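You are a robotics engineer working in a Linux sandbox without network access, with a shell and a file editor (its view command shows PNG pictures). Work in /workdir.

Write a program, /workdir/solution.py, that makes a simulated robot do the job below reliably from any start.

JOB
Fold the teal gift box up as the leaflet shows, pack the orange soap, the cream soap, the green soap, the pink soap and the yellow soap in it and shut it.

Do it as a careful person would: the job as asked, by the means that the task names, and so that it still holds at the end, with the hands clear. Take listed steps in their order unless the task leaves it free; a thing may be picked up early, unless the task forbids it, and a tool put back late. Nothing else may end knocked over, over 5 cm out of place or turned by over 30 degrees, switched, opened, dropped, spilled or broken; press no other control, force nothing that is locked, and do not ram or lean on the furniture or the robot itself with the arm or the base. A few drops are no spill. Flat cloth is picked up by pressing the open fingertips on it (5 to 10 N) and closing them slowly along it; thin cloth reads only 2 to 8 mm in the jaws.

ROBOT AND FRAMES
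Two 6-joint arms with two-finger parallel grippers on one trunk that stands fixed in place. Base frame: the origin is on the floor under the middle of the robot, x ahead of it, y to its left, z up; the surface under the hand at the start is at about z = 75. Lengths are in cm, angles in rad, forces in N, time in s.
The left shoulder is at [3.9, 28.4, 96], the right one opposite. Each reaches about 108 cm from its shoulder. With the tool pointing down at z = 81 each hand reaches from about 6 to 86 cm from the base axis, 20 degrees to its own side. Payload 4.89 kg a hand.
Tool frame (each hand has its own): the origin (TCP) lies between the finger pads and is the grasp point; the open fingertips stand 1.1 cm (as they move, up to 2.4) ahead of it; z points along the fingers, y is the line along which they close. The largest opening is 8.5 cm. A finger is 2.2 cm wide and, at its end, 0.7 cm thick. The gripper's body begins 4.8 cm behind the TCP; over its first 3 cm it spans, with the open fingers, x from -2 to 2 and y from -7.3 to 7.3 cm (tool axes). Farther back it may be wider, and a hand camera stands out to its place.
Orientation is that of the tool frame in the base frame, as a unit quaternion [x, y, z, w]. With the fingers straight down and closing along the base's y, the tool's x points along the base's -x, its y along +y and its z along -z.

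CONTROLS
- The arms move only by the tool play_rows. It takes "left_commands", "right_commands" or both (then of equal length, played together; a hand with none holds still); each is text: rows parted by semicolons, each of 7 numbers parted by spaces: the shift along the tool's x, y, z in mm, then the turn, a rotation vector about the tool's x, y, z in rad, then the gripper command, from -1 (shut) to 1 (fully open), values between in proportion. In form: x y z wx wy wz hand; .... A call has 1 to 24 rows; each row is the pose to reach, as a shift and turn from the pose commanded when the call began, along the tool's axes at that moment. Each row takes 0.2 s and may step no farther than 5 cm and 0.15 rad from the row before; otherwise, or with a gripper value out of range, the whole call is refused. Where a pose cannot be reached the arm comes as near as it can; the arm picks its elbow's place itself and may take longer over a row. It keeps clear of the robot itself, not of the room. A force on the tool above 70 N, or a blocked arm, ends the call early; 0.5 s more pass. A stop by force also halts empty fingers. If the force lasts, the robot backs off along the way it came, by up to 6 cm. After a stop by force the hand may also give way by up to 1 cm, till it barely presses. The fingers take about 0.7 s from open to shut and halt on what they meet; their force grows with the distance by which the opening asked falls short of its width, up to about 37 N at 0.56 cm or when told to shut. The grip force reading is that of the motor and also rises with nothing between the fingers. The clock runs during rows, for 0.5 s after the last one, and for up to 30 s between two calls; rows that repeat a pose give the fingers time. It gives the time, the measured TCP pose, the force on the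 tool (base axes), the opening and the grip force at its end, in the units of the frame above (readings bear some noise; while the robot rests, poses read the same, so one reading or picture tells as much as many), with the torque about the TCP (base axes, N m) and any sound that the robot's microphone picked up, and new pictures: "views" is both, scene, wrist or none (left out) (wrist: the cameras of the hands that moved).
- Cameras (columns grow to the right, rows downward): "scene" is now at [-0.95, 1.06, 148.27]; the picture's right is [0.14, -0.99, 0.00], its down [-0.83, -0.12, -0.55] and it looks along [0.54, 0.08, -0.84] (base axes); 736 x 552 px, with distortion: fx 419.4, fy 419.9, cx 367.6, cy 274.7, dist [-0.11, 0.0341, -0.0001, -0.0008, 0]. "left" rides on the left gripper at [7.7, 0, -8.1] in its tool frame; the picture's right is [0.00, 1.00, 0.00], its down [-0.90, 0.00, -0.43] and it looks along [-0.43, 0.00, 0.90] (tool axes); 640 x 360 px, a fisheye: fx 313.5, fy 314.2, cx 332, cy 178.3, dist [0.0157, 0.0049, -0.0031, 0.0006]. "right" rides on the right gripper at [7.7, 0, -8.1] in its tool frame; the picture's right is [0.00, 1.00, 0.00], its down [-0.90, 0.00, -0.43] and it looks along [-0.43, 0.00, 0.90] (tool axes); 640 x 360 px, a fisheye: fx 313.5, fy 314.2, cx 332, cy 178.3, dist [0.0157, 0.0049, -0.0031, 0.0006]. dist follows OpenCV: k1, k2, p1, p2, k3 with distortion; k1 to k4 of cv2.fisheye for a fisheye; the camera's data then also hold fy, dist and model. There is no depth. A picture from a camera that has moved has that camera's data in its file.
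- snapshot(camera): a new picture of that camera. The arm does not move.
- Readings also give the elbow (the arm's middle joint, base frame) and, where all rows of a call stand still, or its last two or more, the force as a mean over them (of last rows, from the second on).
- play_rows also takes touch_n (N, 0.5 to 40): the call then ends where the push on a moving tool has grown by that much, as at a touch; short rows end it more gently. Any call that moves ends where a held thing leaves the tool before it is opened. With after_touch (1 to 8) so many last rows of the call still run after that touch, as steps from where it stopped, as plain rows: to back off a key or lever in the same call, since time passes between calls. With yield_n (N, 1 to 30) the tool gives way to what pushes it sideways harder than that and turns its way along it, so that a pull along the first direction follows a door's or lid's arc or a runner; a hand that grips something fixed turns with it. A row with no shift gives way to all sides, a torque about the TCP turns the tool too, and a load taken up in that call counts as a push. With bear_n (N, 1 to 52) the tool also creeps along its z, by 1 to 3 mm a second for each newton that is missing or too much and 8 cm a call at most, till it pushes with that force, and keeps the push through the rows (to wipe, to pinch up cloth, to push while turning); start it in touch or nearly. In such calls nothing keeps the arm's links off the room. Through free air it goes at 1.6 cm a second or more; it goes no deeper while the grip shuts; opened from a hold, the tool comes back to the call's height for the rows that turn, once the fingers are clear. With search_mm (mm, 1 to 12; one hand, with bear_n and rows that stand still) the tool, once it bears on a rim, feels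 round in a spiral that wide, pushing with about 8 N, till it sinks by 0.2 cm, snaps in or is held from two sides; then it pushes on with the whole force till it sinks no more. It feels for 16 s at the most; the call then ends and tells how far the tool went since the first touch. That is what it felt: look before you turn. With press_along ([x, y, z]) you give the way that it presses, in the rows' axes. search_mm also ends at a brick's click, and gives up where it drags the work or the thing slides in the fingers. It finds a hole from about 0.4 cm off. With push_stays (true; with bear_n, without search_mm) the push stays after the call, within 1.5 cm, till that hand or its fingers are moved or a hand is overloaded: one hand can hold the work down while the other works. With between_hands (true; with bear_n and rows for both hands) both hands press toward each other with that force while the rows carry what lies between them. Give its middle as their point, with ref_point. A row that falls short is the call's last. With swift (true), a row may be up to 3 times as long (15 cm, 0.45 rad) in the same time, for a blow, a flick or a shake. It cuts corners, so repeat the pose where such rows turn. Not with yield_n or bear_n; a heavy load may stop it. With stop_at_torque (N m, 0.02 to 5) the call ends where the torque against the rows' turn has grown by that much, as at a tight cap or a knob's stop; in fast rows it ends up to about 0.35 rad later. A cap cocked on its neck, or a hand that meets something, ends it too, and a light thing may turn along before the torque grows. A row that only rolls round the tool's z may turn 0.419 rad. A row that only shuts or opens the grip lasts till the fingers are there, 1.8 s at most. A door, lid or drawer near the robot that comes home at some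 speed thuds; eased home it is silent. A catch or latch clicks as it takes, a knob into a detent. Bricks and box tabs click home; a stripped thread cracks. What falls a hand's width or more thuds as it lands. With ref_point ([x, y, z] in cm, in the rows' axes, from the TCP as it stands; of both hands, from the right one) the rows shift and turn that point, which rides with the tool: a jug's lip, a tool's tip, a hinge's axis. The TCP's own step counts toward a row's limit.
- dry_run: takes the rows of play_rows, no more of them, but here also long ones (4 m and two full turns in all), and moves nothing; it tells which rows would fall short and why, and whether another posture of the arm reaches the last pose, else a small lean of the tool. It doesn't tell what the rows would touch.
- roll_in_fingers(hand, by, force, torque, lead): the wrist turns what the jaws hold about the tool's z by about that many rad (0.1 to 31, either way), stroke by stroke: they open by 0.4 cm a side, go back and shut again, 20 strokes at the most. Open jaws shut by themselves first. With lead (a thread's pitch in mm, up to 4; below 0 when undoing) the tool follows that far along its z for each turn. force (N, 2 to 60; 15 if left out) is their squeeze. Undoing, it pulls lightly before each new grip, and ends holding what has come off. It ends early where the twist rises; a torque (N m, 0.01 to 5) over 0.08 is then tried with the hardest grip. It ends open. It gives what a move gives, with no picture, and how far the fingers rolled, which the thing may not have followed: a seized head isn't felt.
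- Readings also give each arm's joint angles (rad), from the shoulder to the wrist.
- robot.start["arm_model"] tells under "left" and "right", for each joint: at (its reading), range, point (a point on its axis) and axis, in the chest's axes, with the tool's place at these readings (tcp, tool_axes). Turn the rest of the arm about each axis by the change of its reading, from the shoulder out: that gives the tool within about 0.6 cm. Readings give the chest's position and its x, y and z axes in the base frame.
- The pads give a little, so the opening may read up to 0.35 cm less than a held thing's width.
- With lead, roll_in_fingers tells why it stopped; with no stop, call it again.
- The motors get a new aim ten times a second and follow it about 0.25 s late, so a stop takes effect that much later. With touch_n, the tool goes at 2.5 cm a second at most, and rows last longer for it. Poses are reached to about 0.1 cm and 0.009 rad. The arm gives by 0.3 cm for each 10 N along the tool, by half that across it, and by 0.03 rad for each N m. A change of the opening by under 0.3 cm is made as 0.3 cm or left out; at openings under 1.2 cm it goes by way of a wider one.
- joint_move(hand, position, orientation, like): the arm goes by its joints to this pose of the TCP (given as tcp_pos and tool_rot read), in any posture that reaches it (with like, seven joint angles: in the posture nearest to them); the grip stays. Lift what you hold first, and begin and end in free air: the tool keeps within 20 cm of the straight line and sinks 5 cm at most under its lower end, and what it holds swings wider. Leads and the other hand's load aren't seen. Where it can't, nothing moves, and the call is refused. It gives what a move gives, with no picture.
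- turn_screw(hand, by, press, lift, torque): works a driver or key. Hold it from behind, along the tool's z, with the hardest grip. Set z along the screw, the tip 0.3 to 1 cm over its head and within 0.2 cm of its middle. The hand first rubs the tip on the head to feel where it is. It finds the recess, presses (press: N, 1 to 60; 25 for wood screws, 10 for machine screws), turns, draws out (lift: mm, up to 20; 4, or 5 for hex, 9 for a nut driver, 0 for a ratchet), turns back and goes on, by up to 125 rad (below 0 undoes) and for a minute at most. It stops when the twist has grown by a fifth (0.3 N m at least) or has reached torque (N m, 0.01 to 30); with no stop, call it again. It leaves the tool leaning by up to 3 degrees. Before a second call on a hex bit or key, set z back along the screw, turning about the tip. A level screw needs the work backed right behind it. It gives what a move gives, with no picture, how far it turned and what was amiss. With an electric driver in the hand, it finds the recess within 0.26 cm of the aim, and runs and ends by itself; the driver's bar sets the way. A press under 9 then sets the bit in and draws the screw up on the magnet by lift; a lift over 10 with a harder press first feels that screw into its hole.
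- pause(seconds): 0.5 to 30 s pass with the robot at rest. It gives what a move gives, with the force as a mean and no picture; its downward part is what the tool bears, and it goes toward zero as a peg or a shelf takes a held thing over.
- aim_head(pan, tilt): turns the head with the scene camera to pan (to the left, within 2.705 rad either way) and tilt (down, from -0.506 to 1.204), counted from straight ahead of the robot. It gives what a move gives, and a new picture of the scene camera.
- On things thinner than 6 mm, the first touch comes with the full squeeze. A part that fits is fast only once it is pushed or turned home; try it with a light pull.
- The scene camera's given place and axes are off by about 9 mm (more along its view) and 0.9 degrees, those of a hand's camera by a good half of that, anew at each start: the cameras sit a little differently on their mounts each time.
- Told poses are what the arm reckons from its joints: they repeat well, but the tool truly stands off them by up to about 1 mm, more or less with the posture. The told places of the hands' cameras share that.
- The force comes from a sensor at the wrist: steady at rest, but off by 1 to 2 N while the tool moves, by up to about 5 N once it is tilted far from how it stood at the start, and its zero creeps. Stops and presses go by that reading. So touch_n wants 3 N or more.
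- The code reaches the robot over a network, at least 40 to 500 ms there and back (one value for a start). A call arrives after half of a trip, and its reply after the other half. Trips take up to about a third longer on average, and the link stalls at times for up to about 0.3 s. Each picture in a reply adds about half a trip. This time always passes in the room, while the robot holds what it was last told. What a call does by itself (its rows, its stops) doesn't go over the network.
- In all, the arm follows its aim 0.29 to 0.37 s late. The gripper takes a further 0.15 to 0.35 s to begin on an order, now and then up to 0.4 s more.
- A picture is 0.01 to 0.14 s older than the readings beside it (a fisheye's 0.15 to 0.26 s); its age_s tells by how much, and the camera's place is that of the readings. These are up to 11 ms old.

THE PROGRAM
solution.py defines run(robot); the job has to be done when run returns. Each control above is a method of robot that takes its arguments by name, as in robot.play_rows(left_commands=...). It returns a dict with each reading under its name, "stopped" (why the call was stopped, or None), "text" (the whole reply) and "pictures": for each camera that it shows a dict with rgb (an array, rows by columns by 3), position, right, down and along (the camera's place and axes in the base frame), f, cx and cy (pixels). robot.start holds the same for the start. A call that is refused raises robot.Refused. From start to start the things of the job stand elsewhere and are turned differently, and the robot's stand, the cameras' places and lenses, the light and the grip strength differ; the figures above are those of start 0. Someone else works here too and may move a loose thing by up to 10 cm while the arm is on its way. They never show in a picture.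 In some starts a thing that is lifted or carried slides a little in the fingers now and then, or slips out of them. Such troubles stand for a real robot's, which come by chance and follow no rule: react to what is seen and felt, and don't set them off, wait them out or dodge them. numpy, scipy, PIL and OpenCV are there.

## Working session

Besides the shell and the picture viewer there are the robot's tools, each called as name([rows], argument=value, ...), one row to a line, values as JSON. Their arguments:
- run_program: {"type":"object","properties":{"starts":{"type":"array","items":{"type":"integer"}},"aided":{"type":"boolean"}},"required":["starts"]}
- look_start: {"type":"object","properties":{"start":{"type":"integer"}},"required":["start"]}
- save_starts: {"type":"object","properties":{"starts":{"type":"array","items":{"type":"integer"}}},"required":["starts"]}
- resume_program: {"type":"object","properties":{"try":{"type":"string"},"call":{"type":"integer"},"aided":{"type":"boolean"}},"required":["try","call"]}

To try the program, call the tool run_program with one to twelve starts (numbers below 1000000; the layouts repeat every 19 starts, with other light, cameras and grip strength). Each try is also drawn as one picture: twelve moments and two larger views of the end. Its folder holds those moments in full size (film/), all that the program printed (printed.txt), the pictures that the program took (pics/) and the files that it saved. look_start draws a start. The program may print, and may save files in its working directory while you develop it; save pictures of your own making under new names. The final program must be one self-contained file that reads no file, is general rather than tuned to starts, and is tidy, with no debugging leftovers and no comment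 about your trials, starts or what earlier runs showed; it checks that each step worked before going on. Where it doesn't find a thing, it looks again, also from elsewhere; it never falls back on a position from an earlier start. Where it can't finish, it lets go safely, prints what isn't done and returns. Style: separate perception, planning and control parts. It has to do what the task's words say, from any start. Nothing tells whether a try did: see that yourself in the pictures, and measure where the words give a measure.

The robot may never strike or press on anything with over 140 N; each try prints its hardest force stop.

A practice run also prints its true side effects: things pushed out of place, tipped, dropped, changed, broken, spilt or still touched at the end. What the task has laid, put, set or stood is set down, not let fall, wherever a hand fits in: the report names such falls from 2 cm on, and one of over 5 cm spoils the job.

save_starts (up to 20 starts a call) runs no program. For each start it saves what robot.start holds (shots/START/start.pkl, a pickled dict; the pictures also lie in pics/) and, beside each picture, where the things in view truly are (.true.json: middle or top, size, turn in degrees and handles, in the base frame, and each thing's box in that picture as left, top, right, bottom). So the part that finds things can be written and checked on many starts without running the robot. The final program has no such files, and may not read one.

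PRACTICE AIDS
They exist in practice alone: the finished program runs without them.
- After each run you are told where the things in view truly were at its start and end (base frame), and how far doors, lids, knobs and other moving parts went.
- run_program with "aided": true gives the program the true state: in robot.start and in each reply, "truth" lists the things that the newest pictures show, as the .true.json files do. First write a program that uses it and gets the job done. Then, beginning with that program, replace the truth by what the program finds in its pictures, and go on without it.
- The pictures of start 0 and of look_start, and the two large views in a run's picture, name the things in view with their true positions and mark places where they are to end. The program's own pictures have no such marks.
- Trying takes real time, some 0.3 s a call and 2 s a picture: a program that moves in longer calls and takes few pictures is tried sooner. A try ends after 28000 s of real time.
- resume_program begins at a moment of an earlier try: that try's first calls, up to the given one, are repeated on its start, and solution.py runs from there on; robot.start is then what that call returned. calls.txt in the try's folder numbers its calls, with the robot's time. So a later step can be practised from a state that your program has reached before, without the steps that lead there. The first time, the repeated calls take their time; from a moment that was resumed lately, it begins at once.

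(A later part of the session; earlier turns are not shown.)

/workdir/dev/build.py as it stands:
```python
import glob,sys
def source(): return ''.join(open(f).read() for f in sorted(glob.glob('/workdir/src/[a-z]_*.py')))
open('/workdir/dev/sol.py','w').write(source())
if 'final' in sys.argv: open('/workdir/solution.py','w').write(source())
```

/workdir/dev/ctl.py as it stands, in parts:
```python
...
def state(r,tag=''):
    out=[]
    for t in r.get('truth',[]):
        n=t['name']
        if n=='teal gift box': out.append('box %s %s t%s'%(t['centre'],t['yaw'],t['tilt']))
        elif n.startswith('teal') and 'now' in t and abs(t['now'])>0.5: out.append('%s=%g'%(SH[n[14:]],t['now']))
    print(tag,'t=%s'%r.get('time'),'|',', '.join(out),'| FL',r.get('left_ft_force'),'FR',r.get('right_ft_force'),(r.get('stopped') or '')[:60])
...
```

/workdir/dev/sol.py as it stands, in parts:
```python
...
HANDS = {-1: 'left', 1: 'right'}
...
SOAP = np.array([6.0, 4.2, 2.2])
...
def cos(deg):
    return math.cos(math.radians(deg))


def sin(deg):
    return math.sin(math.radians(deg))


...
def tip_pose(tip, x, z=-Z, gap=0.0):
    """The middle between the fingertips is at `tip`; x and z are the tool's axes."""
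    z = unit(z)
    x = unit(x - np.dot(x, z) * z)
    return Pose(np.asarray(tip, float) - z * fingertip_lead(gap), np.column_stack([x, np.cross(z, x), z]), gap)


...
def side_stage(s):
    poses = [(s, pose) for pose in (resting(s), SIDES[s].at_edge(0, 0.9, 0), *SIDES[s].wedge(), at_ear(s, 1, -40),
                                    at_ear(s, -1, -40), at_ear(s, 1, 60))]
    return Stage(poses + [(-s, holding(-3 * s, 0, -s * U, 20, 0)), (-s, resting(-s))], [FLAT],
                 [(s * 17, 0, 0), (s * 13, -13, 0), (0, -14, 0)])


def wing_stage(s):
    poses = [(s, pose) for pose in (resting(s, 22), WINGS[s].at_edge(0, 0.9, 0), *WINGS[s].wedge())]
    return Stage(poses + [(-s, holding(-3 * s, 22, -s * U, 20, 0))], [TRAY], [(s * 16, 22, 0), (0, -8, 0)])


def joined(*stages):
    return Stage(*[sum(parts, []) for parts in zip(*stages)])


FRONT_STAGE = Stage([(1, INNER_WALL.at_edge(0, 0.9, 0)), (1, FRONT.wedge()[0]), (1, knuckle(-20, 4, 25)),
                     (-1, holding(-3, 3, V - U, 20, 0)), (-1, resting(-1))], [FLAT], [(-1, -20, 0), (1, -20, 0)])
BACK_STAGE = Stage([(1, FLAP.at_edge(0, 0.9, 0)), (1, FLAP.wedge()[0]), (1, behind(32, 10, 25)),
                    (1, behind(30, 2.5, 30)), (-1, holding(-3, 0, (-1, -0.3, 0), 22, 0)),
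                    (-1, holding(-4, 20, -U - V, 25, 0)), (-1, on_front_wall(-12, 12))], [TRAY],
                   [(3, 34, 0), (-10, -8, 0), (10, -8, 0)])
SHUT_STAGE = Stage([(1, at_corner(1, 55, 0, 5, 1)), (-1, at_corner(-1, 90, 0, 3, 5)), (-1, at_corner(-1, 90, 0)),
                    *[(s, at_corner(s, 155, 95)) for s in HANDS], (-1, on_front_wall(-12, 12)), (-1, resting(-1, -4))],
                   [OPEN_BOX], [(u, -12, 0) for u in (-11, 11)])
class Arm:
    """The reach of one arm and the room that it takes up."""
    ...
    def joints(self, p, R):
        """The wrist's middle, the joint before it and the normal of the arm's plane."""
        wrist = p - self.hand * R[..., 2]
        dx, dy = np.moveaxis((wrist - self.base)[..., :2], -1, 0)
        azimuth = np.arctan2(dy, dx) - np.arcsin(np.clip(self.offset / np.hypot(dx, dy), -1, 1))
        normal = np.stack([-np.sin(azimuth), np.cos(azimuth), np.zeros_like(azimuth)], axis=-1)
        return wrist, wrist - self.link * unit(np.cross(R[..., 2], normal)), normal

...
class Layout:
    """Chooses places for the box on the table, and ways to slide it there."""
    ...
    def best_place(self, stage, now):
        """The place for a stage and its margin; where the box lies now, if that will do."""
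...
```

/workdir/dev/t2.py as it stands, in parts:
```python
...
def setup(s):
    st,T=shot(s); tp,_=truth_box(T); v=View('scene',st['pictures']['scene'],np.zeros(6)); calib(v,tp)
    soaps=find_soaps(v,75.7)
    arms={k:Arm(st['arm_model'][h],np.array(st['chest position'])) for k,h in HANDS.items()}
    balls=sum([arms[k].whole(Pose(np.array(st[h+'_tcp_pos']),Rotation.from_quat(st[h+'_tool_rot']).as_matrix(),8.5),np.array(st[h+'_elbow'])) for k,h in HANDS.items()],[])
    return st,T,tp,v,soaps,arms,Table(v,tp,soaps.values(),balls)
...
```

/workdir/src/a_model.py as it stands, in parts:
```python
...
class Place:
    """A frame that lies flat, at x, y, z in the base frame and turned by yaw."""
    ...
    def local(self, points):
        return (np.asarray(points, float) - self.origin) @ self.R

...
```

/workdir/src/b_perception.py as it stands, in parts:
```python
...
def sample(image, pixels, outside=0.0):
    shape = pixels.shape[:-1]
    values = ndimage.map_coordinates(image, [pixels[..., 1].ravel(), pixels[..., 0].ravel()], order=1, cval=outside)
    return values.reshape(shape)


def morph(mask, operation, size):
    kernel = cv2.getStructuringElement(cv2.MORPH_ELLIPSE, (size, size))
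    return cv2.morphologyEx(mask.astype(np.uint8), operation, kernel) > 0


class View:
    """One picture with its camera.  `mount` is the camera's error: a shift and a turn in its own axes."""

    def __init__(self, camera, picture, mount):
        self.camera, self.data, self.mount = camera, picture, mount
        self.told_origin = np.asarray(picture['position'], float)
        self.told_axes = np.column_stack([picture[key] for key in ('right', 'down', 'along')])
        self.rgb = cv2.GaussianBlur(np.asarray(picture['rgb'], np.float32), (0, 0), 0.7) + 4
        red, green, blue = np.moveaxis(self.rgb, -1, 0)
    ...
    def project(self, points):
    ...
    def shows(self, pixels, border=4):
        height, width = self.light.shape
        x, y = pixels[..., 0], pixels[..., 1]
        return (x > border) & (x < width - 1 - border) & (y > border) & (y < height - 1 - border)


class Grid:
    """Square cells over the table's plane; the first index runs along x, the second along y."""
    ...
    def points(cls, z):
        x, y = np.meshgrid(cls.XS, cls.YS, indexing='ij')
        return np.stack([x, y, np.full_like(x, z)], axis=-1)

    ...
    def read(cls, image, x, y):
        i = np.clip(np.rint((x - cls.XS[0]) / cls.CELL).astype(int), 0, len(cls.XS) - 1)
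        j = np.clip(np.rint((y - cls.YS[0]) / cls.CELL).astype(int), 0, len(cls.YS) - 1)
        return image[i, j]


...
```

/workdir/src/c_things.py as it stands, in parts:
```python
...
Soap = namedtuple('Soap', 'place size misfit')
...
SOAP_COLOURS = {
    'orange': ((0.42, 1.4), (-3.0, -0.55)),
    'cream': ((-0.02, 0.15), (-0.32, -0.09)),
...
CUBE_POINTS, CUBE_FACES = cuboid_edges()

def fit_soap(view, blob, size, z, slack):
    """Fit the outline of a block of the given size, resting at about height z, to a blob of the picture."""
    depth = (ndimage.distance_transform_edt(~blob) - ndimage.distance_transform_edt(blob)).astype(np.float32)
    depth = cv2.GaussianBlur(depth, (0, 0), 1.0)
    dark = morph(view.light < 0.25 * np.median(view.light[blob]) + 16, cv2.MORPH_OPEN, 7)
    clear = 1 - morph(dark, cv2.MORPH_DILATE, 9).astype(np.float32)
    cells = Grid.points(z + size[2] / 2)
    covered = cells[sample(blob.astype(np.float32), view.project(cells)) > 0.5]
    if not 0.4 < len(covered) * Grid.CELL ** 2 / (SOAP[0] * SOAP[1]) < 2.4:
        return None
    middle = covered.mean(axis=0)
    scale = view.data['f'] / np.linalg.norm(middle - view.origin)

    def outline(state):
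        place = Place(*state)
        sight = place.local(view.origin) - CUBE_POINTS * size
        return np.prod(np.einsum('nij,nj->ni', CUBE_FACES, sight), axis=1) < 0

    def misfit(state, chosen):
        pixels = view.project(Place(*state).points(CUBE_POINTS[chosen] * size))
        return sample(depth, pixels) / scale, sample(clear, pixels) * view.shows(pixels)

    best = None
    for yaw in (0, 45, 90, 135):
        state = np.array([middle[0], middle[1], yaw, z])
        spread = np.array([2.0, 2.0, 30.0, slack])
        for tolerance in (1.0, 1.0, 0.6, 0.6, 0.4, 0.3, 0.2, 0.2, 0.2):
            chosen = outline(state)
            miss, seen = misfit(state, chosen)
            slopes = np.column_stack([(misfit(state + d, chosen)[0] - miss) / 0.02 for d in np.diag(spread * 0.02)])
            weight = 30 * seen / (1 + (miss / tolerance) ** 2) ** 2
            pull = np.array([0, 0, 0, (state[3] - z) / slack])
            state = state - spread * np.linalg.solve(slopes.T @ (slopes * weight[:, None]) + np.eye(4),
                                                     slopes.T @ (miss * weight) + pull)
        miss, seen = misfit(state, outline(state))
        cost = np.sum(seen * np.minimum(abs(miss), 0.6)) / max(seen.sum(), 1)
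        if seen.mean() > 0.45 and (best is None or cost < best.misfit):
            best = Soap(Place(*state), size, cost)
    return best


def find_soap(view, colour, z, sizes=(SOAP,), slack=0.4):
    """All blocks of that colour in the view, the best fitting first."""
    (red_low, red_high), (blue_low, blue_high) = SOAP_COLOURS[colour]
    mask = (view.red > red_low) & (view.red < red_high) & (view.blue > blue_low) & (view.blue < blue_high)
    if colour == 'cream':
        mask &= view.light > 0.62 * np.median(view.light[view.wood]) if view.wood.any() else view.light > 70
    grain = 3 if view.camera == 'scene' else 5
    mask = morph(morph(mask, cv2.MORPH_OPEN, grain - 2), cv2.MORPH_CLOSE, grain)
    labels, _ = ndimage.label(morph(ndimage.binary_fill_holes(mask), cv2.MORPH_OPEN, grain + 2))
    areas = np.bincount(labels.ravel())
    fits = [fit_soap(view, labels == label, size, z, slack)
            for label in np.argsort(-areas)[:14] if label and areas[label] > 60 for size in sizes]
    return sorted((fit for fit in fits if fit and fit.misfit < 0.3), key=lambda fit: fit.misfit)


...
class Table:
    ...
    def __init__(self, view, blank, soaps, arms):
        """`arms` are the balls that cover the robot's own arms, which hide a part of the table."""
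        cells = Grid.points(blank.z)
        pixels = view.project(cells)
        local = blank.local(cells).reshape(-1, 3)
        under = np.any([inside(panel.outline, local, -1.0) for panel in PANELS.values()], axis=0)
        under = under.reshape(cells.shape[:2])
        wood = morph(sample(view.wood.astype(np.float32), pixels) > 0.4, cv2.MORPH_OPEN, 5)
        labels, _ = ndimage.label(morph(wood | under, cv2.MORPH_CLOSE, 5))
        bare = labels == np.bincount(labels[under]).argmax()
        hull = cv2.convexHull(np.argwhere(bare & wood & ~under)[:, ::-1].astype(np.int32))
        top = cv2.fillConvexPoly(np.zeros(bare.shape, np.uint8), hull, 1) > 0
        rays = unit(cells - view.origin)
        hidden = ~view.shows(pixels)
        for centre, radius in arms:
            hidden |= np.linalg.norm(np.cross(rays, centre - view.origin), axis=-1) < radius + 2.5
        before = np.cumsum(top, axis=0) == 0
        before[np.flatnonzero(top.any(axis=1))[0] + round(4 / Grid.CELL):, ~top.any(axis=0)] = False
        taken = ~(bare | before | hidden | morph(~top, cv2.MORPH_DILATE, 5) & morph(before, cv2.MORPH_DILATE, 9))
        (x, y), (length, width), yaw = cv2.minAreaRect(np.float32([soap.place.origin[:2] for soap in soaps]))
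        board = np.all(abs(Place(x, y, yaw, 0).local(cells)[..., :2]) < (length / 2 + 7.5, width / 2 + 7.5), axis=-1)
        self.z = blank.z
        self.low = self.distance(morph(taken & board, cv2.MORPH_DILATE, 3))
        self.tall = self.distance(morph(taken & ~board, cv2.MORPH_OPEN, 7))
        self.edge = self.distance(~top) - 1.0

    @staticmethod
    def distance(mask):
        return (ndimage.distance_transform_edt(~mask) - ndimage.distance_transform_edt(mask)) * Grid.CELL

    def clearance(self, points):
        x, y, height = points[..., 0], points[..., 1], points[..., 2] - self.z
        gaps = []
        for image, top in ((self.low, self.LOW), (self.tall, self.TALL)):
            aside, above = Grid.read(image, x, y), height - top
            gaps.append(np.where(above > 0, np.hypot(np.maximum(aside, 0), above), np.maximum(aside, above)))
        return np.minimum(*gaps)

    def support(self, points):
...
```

View /tmp/a.png

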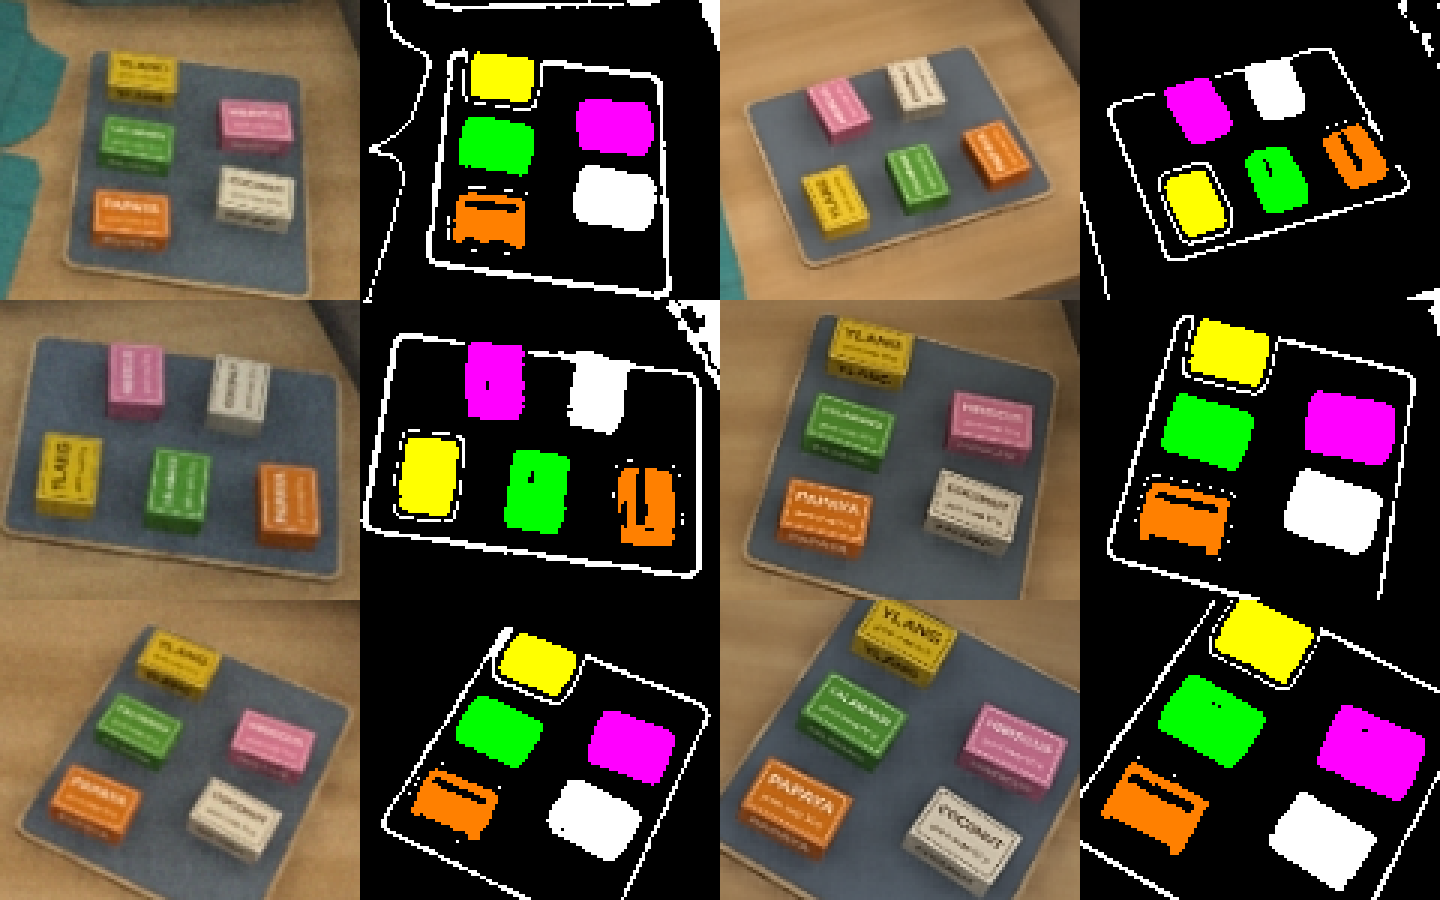

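```bash
cd /workdir/src; python3 - <<'E'
s=open('c_things.py').read()
s=s.replace("""        pixels = view.project(Place(*state).points(CUBE_POINTS[chosen] * size))
        return sample(depth, pixels) / scale, sample(clear, pixels) * view.shows(pixels)""","""        pixels = view.project(Place(*state[:4]).points(CUBE_POINTS[chosen] * size))
        return (sample(depth, pixels) - state[4]) / scale, sample(clear, pixels) * view.shows(pixels)""")
s=s.replace("""        place = Place(*state)
        sight = place.local(view.origin)""","""        sight = Place(*state[:4]).local(view.origin)""")
s=s.replace("""        state = np.array([middle[0], middle[1], yaw, z])
        spread = np.array([2.0, 2.0, 30.0, slack])""","""        state = np.array([middle[0], middle[1], yaw, z, 0.0])
        spread = np.array([2.0, 2.0, 30.0, slack, 1.0])""")
s=s.replace("pull = np.array([0, 0, 0, (state[3] - z) / slack])","pull = np.array([0, 0, 0, state[3] - z, state[4]]) / spread")
s=s.replace("np.eye(4)","np.eye(5)").replace("best = Soap(Place(*state), size, cost)","best = Soap(Place(*state[:4]), size, cost)")
s=s.replace("""    depth = (ndimage.distance_transform_edt(~blob) - ndimage.distance_transform_edt(blob)).astype(np.float32)
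    depth = cv2.GaussianBlur(depth, (0, 0), 1.0)
""","""    depth = cv2.GaussianBlur(signed_distance(blob), (0, 0), 1.0)
""")
s=s.replace("""    cells = Grid.points(z + size[2] / 2)
    covered = cells[sample(blob.astype(np.float32), view.project(cells)) > 0.5]
    if not 0.4 < len(covered) * Grid.CELL ** 2 / (SOAP[0] * SOAP[1]) < 2.4:
        return None
    middle = covered.mean(axis=0)
""","")
s=s.replace("def fit_soap(view, blob, size, z, slack):","def fit_soap(view, blob, middle, size, z, slack):")
s=s.replace("""    grain = 3 if view.camera == 'scene' else 5
    mask = morph(morph(mask, cv2.MORPH_OPEN, grain - 2), cv2.MORPH_CLOSE, grain)
    labels, _ = ndimage.label(morph(ndimage.binary_fill_holes(mask), cv2.MORPH_OPEN, grain + 2))
    areas = np.bincount(labels.ravel())
    fits = [fit_soap(view, labels == label, size, z, slack)
            for label in np.argsort(-areas)[:14] if label and areas[label] > 60 for size in sizes]
""","""    grain = 5 if view.camera == 'scene' else 7
    mask = morph(mask, cv2.MORPH_OPEN, grain if colour == 'cream' else 3)
    labels, _ = ndimage.label(morph(mask, cv2.MORPH_CLOSE, grain))
    cells = Grid.points(z + SOAP[2] / 2)
    covers = ndimage.map_coordinates(labels, np.moveaxis(view.project(cells)[..., ::-1], -1, 0), order=0)
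    shares = np.bincount(covers.ravel()) * Grid.CELL ** 2 / (SOAP[0] * SOAP[1])
    fits = [fit_soap(view, convex(labels == label), cells[covers == label].mean(axis=0), size, z, slack)
            for label in np.flatnonzero((shares > 0.35) & (shares < 2.4)) for size in sizes]
""")
s=s.replace("""        hull = cv2.convexHull(np.argwhere(bare & wood & ~under)[:, ::-1].astype(np.int32))
        top = cv2.fillConvexPoly(np.zeros(bare.shape, np.uint8), hull, 1) > 0
""","""        light = sample(view.light, pixels)
        lit = light > 0.68 * np.median(light[bare & wood & ~under])
        labels, _ = ndimage.label(morph(bare & wood & lit, cv2.MORPH_OPEN, 7))
        top = convex(np.isin(labels, np.flatnonzero(np.bincount(labels.ravel()) * Grid.CELL ** 2 > 150)[1:]))
""")
s=s.replace("""    @staticmethod
    def distance(mask):
        return (ndimage.distance_transform_edt(~mask) - ndimage.distance_transform_edt(mask)) * Grid.CELL

""","")
s=s.replace("self.low = self.distance(morph(taken & board, cv2.MORPH_DILATE, 3))","self.low = signed_distance(morph(taken & board, cv2.MORPH_DILATE, 3)) * Grid.CELL")
s=s.replace("self.tall = self.distance(morph(taken & ~board, cv2.MORPH_OPEN, 7))","self.tall = signed_distance(morph(taken & ~board, cv2.MORPH_OPEN, 9)) * Grid.CELL")
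s=s.replace("self.edge = self.distance(~top) - 1.0","self.edge = signed_distance(~top) * Grid.CELL - 0.5")
s=s.replace("'orange': ((0.42, 1.4), (-3.0, -0.55)),","'orange': ((0.4, 1.4), (-3.0, -0.45)),")
open('c_things.py','w').write(s)
s=open('b_perception.py').read()
s=s.replace('''class View:''','''def convex(mask):
    hull = cv2.convexHull(np.argwhere(mask)[:, ::-1].astype(np.int32))
    return cv2.fillConvexPoly(np.zeros(mask.shape, np.uint8), hull, 1) > 0


def signed_distance(mask):
    """Distance from the mask's border in cells, negative within it."""
    outer, inner = (cv2.distanceTransform(m.astype(np.uint8), cv2.DIST_L2, cv2.DIST_MASK_PRECISE) for m in (~mask, mask))
    return np.minimum(outer, 1e3) - inner


class View:''')
open('b_perception.py','w').write(s)
E
cd ../dev; python3 build.py; python3 t2.py | head -19; cat > t4.py <<'E'
from t2 import *
S={'tray':joined(side_stage(-1),side_stage(1),FRONT_STAGE),'sides':joined(side_stage(-1),side_stage(1)),'L':side_stage(-1),'R':side_stage(1),'front':FRONT_STAGE,'lid':joined(wing_stage(-1),wing_stage(1),BACK_STAGE),'LW':wing_stage(-1),'RW':wing_stage(1),'back':BACK_STAGE,'shut':SHUT_STAGE}
for s in range(19):
    st,T,tp,v,soaps,arms,tb=setup(s); L=Layout(tb,arms); t=time.time(); o=[]
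    for k in('tray','L','R','front','lid','LW','RW','back','shut'):
        p,m=L.best_place(S[k],tp); o.append('%s(%d,%d,%d)%.1f'%(k,p.x,p.y,p.yaw,m))
    print(s,*o,'t%.0f'%(time.time()-t),flush=True)
E
python3 t4.py
```

```text
0 o 0.2/-1/0.08 c 0.5/1/0.07 g 0.2/-2/0.12 p 0.3/-0/0.10 y 0.3/0/0.09 t 1.9
1 o 0.1/1/0.08 c 0.1/-0/0.12 g 0.1/1/0.12 p 0.2/-1/0.11 y 0.3/-0/0.11 t 2.2
2 o 0.5/0/0.11 c 0.4/-0/0.12 g 0.3/0/0.15 p 0.5/-0/0.10 y 0.7/-3/0.10 t 2.3
3 o 0.4/1/0.08 c 0.4/-6/0.16 g 0.3/2/0.07 p 0.4/1/0.09 y 0.3/4/0.07 t 2.0
4 o 0.7/1/0.10 c 0.8/-1/0.10 g 0.6/-2/0.13 p 0.7/1/0.08 y 0.6/1/0.10 t 2.6
5 o 0.4/0/0.10 c 0.3/-1/0.09 g 0.2/2/0.12 p 0.2/-3/0.07 y 0.5/-3/0.09 t 1.8
6 o 0.1/-1/0.08 c 0.2/-0/0.10 g 0.2/-2/0.07 p 0.2/1/0.08 y 0.3/-1/0.06 t 2.0
7 o 0.3/-0/0.06 c 0.8/3/0.16 g 0.4/2/0.12 p 0.5/2/0.10 y 0.4/0/0.14 t 2.4
8 o 0.2/-2/0.05 c 0.3/-1/0.11 g 0.3/-3/0.08 p 0.4/-2/0.09 y 0.3/-1/0.12 t 2.2
9 o 0.1/-1/0.09 c 0.2/1/0.09 g 0.2/-0/0.08 p 0.1/0/0.07 y 0.2/1/0.09 t 2.2
10 o 0.4/-1/0.10 c 0.5/-2/0.12 g 0.5/2/0.13 p 0.4/-1/0.11 y 0.5/0/0.11 t 2.3
11 o 0.6/0/0.13 c 0.4/1/0.13 g 0.4/2/0.16 p 0.5/1/0.07 y 0.8/-1/0.11 t 2.1
12 o 0.4/-0/0.12 c 0.4/1/0.10 g 0.2/-3/0.15 p 0.4/-1/0.15 y 0.6/-2/0.17 t 2.3
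13 o 0.3/-1/0.09 c 0.2/1/0.06 g 0.2/2/0.12 p 0.4/-2/0.08 y 0.4/-0/0.07 t 1.7
14 o 0.5/1/0.11 c 0.7/0/0.08 g 0.6/-0/0.10 p 0.6/1/0.07 y 0.8/1/0.08 t 1.9
15 o 0.4/0/0.06 c 1.0/-8/0.19 g 0.3/-2/0.13 p 0.3/-1/0.08 y 0.6/-0/0.10 t 2.0
16 o 0.3/1/0.07 c 0.3/3/0.11 g 0.1/-1/0.14 p 0.2/1/0.11 y 0.4/-0/0.13 t 2.7
17 o 0.3/-3/0.10 c 0.3/-2/0.15 g 0.3/-2/0.07 p 0.2/-1/0.13 y 0.3/-3/0.10 t 2.3
18 o 0.6/2/0.08 c 0.7/-3/0.12 g 0.5/1/0.06 p 0.5/-1/0.08 y 0.4/1/0.11 t 2.3
0 tray(46,16,-105)2.2 L(46,18,-100)3.1 R(42,16,-95)3.5 front(52,15,-95)3.0 lid(34,10,-90)-0.5 LW(37,15,-90)3.2 RW(40,16,-90)3.2 back(34,10,-90)0.2 shut(43,10,-95)3.1 t5
1 tray(52,9,-70)3.0 L(49,6,-90)3.4 R(46,9,-90)3.0 front(52,6,-85)3.0 lid(37,6,-90)-1.1 LW(40,-1,-80)3.0 RW(40,12,-90)3.0 back(37,6,-90)-0.4 shut(46,9,-100)3.5 t6
2 tray(49,16,-80)0.5 L(45,16,-100)1.7 R(52,22,-90)3.5 front(48,21,-90)3.5 lid(33,12,-85)-1.9 LW(34,15,-70)2.5 RW(36,13,-90)3.5 back(33,12,-85)-1.9 shut(42,12,-90)1.2 t6
3 tray(46,13,-85)-0.1 L(43,13,-100)0.7 R(39,18,-90)3.5 front(43,15,-90)3.0 lid(31,3,-70)-1.0 LW(31,10,-75)3.8 RW(36,13,-82)2.5 back(31,3,-70)-1.0 shut(42,12,-90)1.2 t6
4 tray(52,6,-90)1.6 L(47,5,-92)4.0 R(63,4,-90)3.4 front(52,3,-90)3.0 lid(39,3,-90)0.2 LW(42,0,-80)3.0 RW(45,4,-90)3.1 back(39,6,-95)0.5 shut(45,1,-90)3.0 t6
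5 tray(52,21,-90)3.0 L(52,21,-90)3.5 R(52,21,-90)3.5 front(52,21,-90)3.0 lid(37,12,-95)-1.8 LW(40,22,-90)3.0 RW(48,19,-90)3.0 back(46,19,-120)-0.7 shut(48,15,-105)2.8 t6
6 tray(51,16,-80)2.4 L(46,15,-100)3.0 R(47,18,-105)2.0 front(47,18,-105)3.5 lid(33,12,-85)-1.9 LW(36,10,-85)2.9 RW(42,15,-90)3.0 back(33,12,-85)-1.9 shut(40,10,-90)1.4 t6
7 tray(43,3,-85)1.8 L(40,1,-95)3.0 R(49,7,-90)3.1 front(43,6,-90)3.0 lid(31,1,-80)0.5 LW(31,0,-75)3.2 RW(31,4,-90)3.0 back(34,7,-90)1.8 shut(45,1,-90)3.1 t6
8 tray(49,18,-90)1.9 L(46,18,-100)3.1 R(42,25,-90)3.0 front(48,21,-90)3.0 lid(33,12,-85)-2.1 LW(36,13,-95)3.2 RW(40,22,-90)4.0 back(33,12,-85)-2.1 shut(40,10,-90)1.2 t6
9 tray(46,10,-80)0.3 L(42,9,-100)1.3 R(38,15,-92)1.8 front(43,12,-90)3.5 lid(31,4,-80)1.1 LW(33,9,-75)3.0 RW(34,12,-90)4.0 back(31,4,-80)1.1 shut(42,7,-90)3.3 t6
10 tray(48,18,-80)-2.0 L(45,16,-90)-1.1 R(46,21,-100)2.0 front(51,19,-90)1.5 lid(40,7,-90)-3.3 LW(37,12,-70)0.5 RW(42,10,-70)1.8 back(36,13,-90)-2.7 shut(49,18,-110)2.4 t5
11 tray(48,27,-100)3.0 L(51,21,-90)4.1 R(42,27,-90)3.0 front(48,22,-90)3.0 lid(33,13,-85)-2.8 LW(39,22,-90)3.5 RW(43,24,-90)3.2 back(33,12,-85)-1.9 shut(52,28,-120)2.4 t6
12 tray(52,21,-80)2.1 L(49,19,-90)2.8 R(57,21,-90)3.3 front(53,17,-109)2.5 lid(36,12,-90)-2.0 LW(42,13,-75)3.1 RW(45,15,-90)3.0 back(36,12,-90)-2.0 shut(52,27,-120)3.1 t6
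13 tray(46,16,-100)1.5 L(48,13,-95)3.0 R(42,22,-90)3.5 front(48,19,-90)3.5 lid(33,12,-85)-1.9 LW(36,10,-75)3.3 RW(39,21,-90)3.0 back(33,12,-85)-1.9 shut(40,10,-90)1.4 t6
14 tray(48,7,-80)3.3 L(45,6,-90)3.1 R(42,10,-90)3.1 front(48,6,-90)3.5 lid(34,6,-85)0.4 LW(36,0,-90)3.2 RW(37,12,-90)3.6 back(33,9,-90)0.5 shut(40,6,-90)3.3 t6
15 tray(45,21,-95)-0.3 L(37,36,-115)1.0 R(43,24,-90)3.0 front(48,24,-95)3.8 lid(33,13,-85)-2.8 LW(36,16,-75)3.0 RW(36,19,-80)2.9 back(31,12,-90)-2.8 shut(48,19,-105)0.6 t5
16 tray(45,18,-100)1.3 L(45,18,-100)1.3 R(39,19,-90)3.0 front(43,19,-90)3.5 lid(31,6,-75)-1.6 LW(31,15,-85)3.0 RW(34,16,-91)1.7 back(31,6,-75)-1.6 shut(42,12,-90)1.2 t6
17 tray(43,18,-105)1.3 L(43,18,-105)1.3 R(40,21,-92)2.1 front(43,19,-90)3.5 lid(33,10,-85)-1.0 LW(33,16,-85)3.5 RW(39,16,-90)3.4 back(33,10,-85)-1.0 shut(43,12,-95)2.2 t6
18 tray(43,15,-90)-2.0 L(43,15,-90)-2.0 R(39,22,-100)3.2 front(43,19,-90)2.5 lid(33,9,-80)-2.2 LW(31,10,-70)2.7 RW(33,12,-75)2.8 back(34,12,-90)-1.7 shut(43,13,-95)1.8 t5
```

View /tmp/a.png

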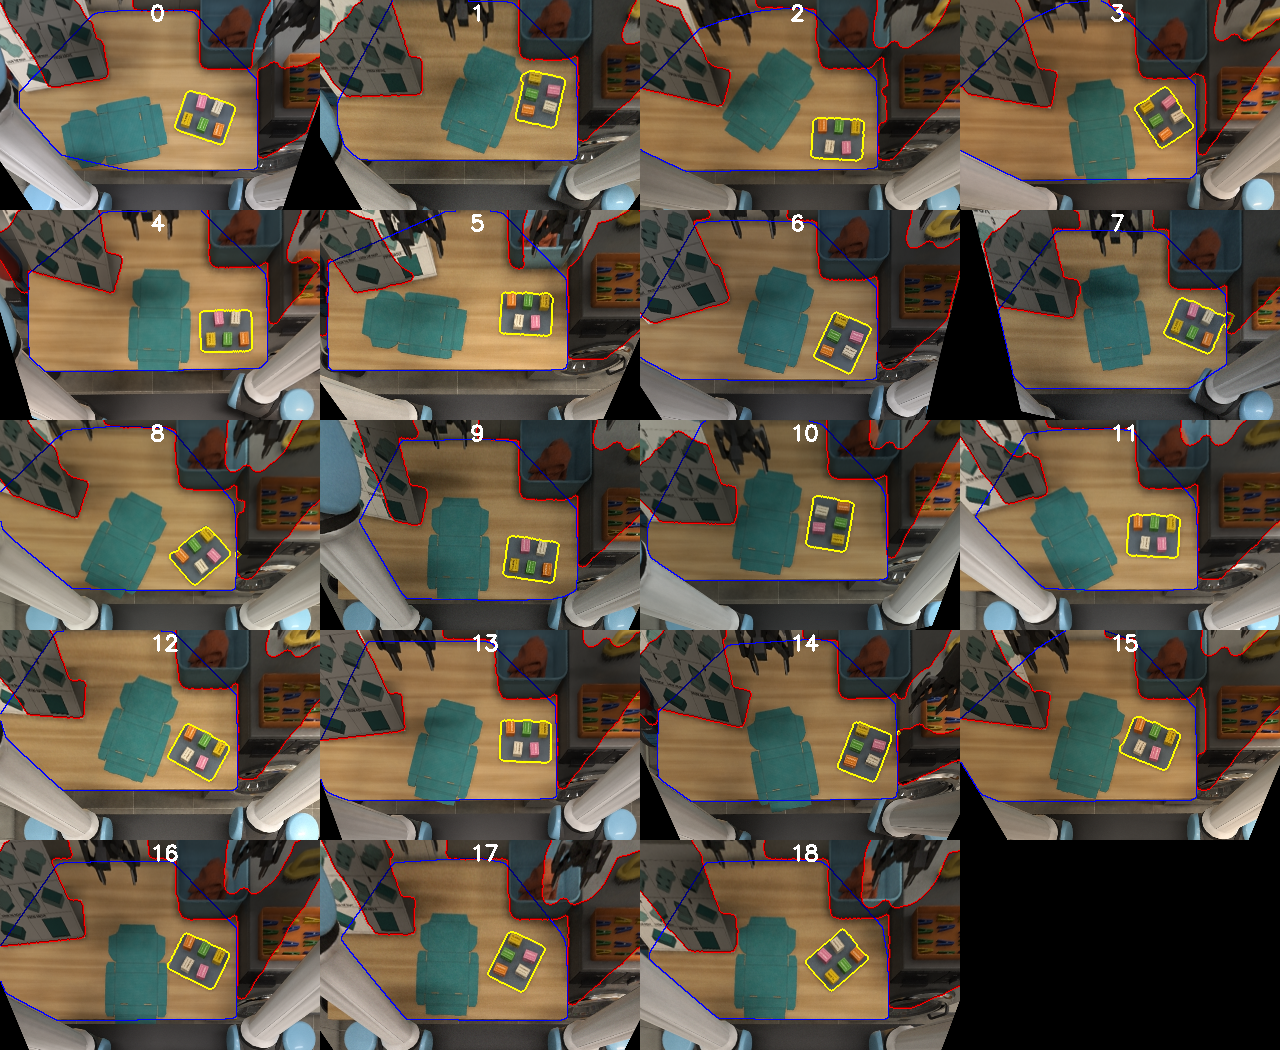

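```bash
cd /workdir; rm -f dev/resume.json; cat > solution.py <<'E'
import sys; sys.path.insert(0,'/workdir/dev')
from sol import *
def run(robot):
    st=robot.start
    for s,h in HANDS.items():
        arm=Arm(st['arm_model'][h],np.array(st['chest position']))
        p0=np.array(st[h+'_tcp_pos']); R0=Rotation.from_quat(st[h+'_tool_rot']).as_matrix()
        def row(q):
            return '%.1f %.1f %.1f %.4f %.4f %.4f 0'%(*(R0.T@(q.p-p0)*10),*Rotation.from_matrix(R0.T@q.R).as_rotvec())
        for name,x,z,y,h0 in (('vert',-U,-Z,30,76),('vert high',-U,-Z,30,90),('out',-U,-Z*cos(25)+s*V*sin(25),30,76),('side',-s*V,-Z,30,76),('side high',-s*V,-Z,30,90),('near',-s*V,-Z*cos(25)+U*sin(25),15,76),('cross',-s*V,-Z*cos(25)+U*sin(25),-15,76),('guide',-U,-Z*cos(8)+U*sin(8),20,86)):
            o=[]
            for X in (36,32,28,24,20,16):
                q=tip_pose((X,-s*y,h0),x,z,4.5); mid=tip_pose((45,-s*y,90),x,z,4.5)
                r=robot.dry_run(**{h+'_commands':row(mid)+';'+row(q)})
                w=arm.joints(q.p,q.R)[0]; bad='short' in r['text'] and 'no row' not in r['text'].lower()
                o.append('%d:%.0f%s'%(X,np.linalg.norm((w-arm.base)[:2]),'' if len(r['text'])<60 else '!'))
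                if name=='vert' and s<0 and X in(36,16): print(r['text'][:400])
            print(h,name,*o)
E
```

```text
(no output)
```

run_program(starts=[4])

```text
start 4: the program ran to its end; ended at 14 s after 96 calls; force stops 0; side effects: none; picture: runs/052_start4/film.png
truly, at the start (base frame, cm): teal gift box middle [47.3, 5.0, 75.1], turned -92.0 degrees; orange soap middle [43.2, -36.1, 76.8], turned 4.0 degrees; teal gift box inside top [47.4, 4.9, 75.3], turned -92.0 degrees; cream soap middle [53.1, -32.0, 76.8], turned -3.0 degrees; green soap middle [43.1, -28.1, 76.8], turned -1.0 degrees; pink soap middle [53.0, -24.0, 76.8], turned 6.0 degrees; yellow soap middle [43.0, -20.1, 76.8], turned 2.0 degrees; clothes peg jaw middle [63.3, -57.9, 86.0], turned to -0.0 degrees (shut 0.0, open 18.0); clothes peg middle [59.9, -57.9, 86.0], turned -92.0 degrees; clothes peg jaw middle [58.9, -57.9, 86.0], turned to -0.0 degrees (shut 0.0, open 18.0); clothes peg middle [64.4, -57.9, 86.0], turned -91.0 degrees; clothes peg jaw middle [67.2, -57.8, 86.0], turned to -0.0 degrees (shut 0.0, open 18.0); clothes peg middle [56.1, -57.9, 86.0], turned -89.0 degrees; clothes peg middle [68.2, -57.7, 86.0], turned -89.0 degrees; clothes peg jaw middle [55.0, -57.9, 86.0], turned to -0.0 degrees (shut 0.0, open 18.0); clothes peg middle [59.3, -66.5, 86.0], turned -93.0 degrees
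truly, at the end (base frame, cm): teal gift box middle [47.3, 5.0, 75.1], turned -92.0 degrees; orange soap middle [43.2, -36.1, 76.8], turned 4.0 degrees; teal gift box inside top [47.4, 4.9, 75.3], turned -92.0 degrees; cream soap middle [53.1, -32.0, 76.8], turned -3.0 degrees; green soap middle [43.1, -28.1, 76.8], turned -1.0 degrees; pink soap middle [53.0, -24.0, 76.8], turned 6.0 degrees; yellow soap middle [43.0, -20.1, 76.8], turned 2.0 degrees; clothes peg jaw middle [63.3, -57.9, 86.0], turned to -0.0 degrees (shut 0.0, open 18.0); clothes peg middle [59.9, -57.9, 86.0], turned -92.0 degrees; clothes peg jaw middle [58.9, -57.9, 86.0], turned to -0.0 degrees (shut 0.0, open 18.0); clothes peg middle [64.4, -57.9, 86.0], turned -91.0 degrees; clothes peg jaw middle [67.2, -57.8, 86.0], turned to -0.0 degrees (shut 0.0, open 18.0); clothes peg middle [56.1, -57.9, 86.0], turned -89.0 degrees; clothes peg middle [68.2, -57.7, 86.0], turned -89.0 degrees; clothes peg jaw middle [55.0, -57.9, 86.0], turned to -0.0 degrees (shut 0.0, open 18.0); clothes peg middle [59.3, -66.5, 86.0], turned -93.0 degrees
truly, parts that move: clothes peg jaw turns from 0 (shut) to 18 (open) degrees: -0 at the start, -0 to -0 on the way, -0 at the end; clothes peg jaw turns from 0 (shut) to 18 (open) degrees: -0 at the start, -0 to -0 on the way, -0 at the end; clothes peg jaw turns from 0 (shut) to 18 (open) degrees: -0 at the start, -0 to -0 on the way, -0 at the end; clothes peg jaw turns from 0 (shut) to 18 (open) degrees: -0 at the start, -0 to -0 on the way, -0 at the end
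every row is in reach
left hand would fall short: row 2 (row 2: the arm would meet the robot's body; short by 12.1 cm and 0.0 rad; no clear posture reaches the last pose from here)
left vert 36:32 32:29 28:25! 24:22! 20:18! 16:16!
left vert high 36:32 32:29 28:25 24:22 20:18! 16:16!
left out 36:30 32:26! 28:22! 24:18! 20:14! 16:10!
left side 36:32 32:29 28:25! 24:22! 20:18! 16:16!
left side high 36:32 32:29 28:25 24:22 20:18! 16:16!
left near 36:33 32:31 28:29 24:28! 20:27! 16:27!
left cross 36:60 32:59 28:58 24:57! 20:57! 16:57!
left guide 36:34 32:31 28:29 24:26 20:24 16:23
right vert 36:32 32:29 28:25! 24:22! 20:18! 16:16!
right vert high 36:32 32:29 28:25 24:22 20:18! 16:16!
right out 36:30 32:26! 28:22! 24:18! 20:14! 16:10!
right side 36:32 32:29 28:25! 24:22! 20:18! 16:16!
right side high 36:32 32:29 28:25 24:22 20:18! 16:16!
right near 36:33 32:31 28:29 24:28! 20:27! 16:27!
right cross 36:60 32:59 28:58 24:57! 20:57! 16:57!
right guide 36:34 32:31 28:29 24:26 20:24 16:23
```

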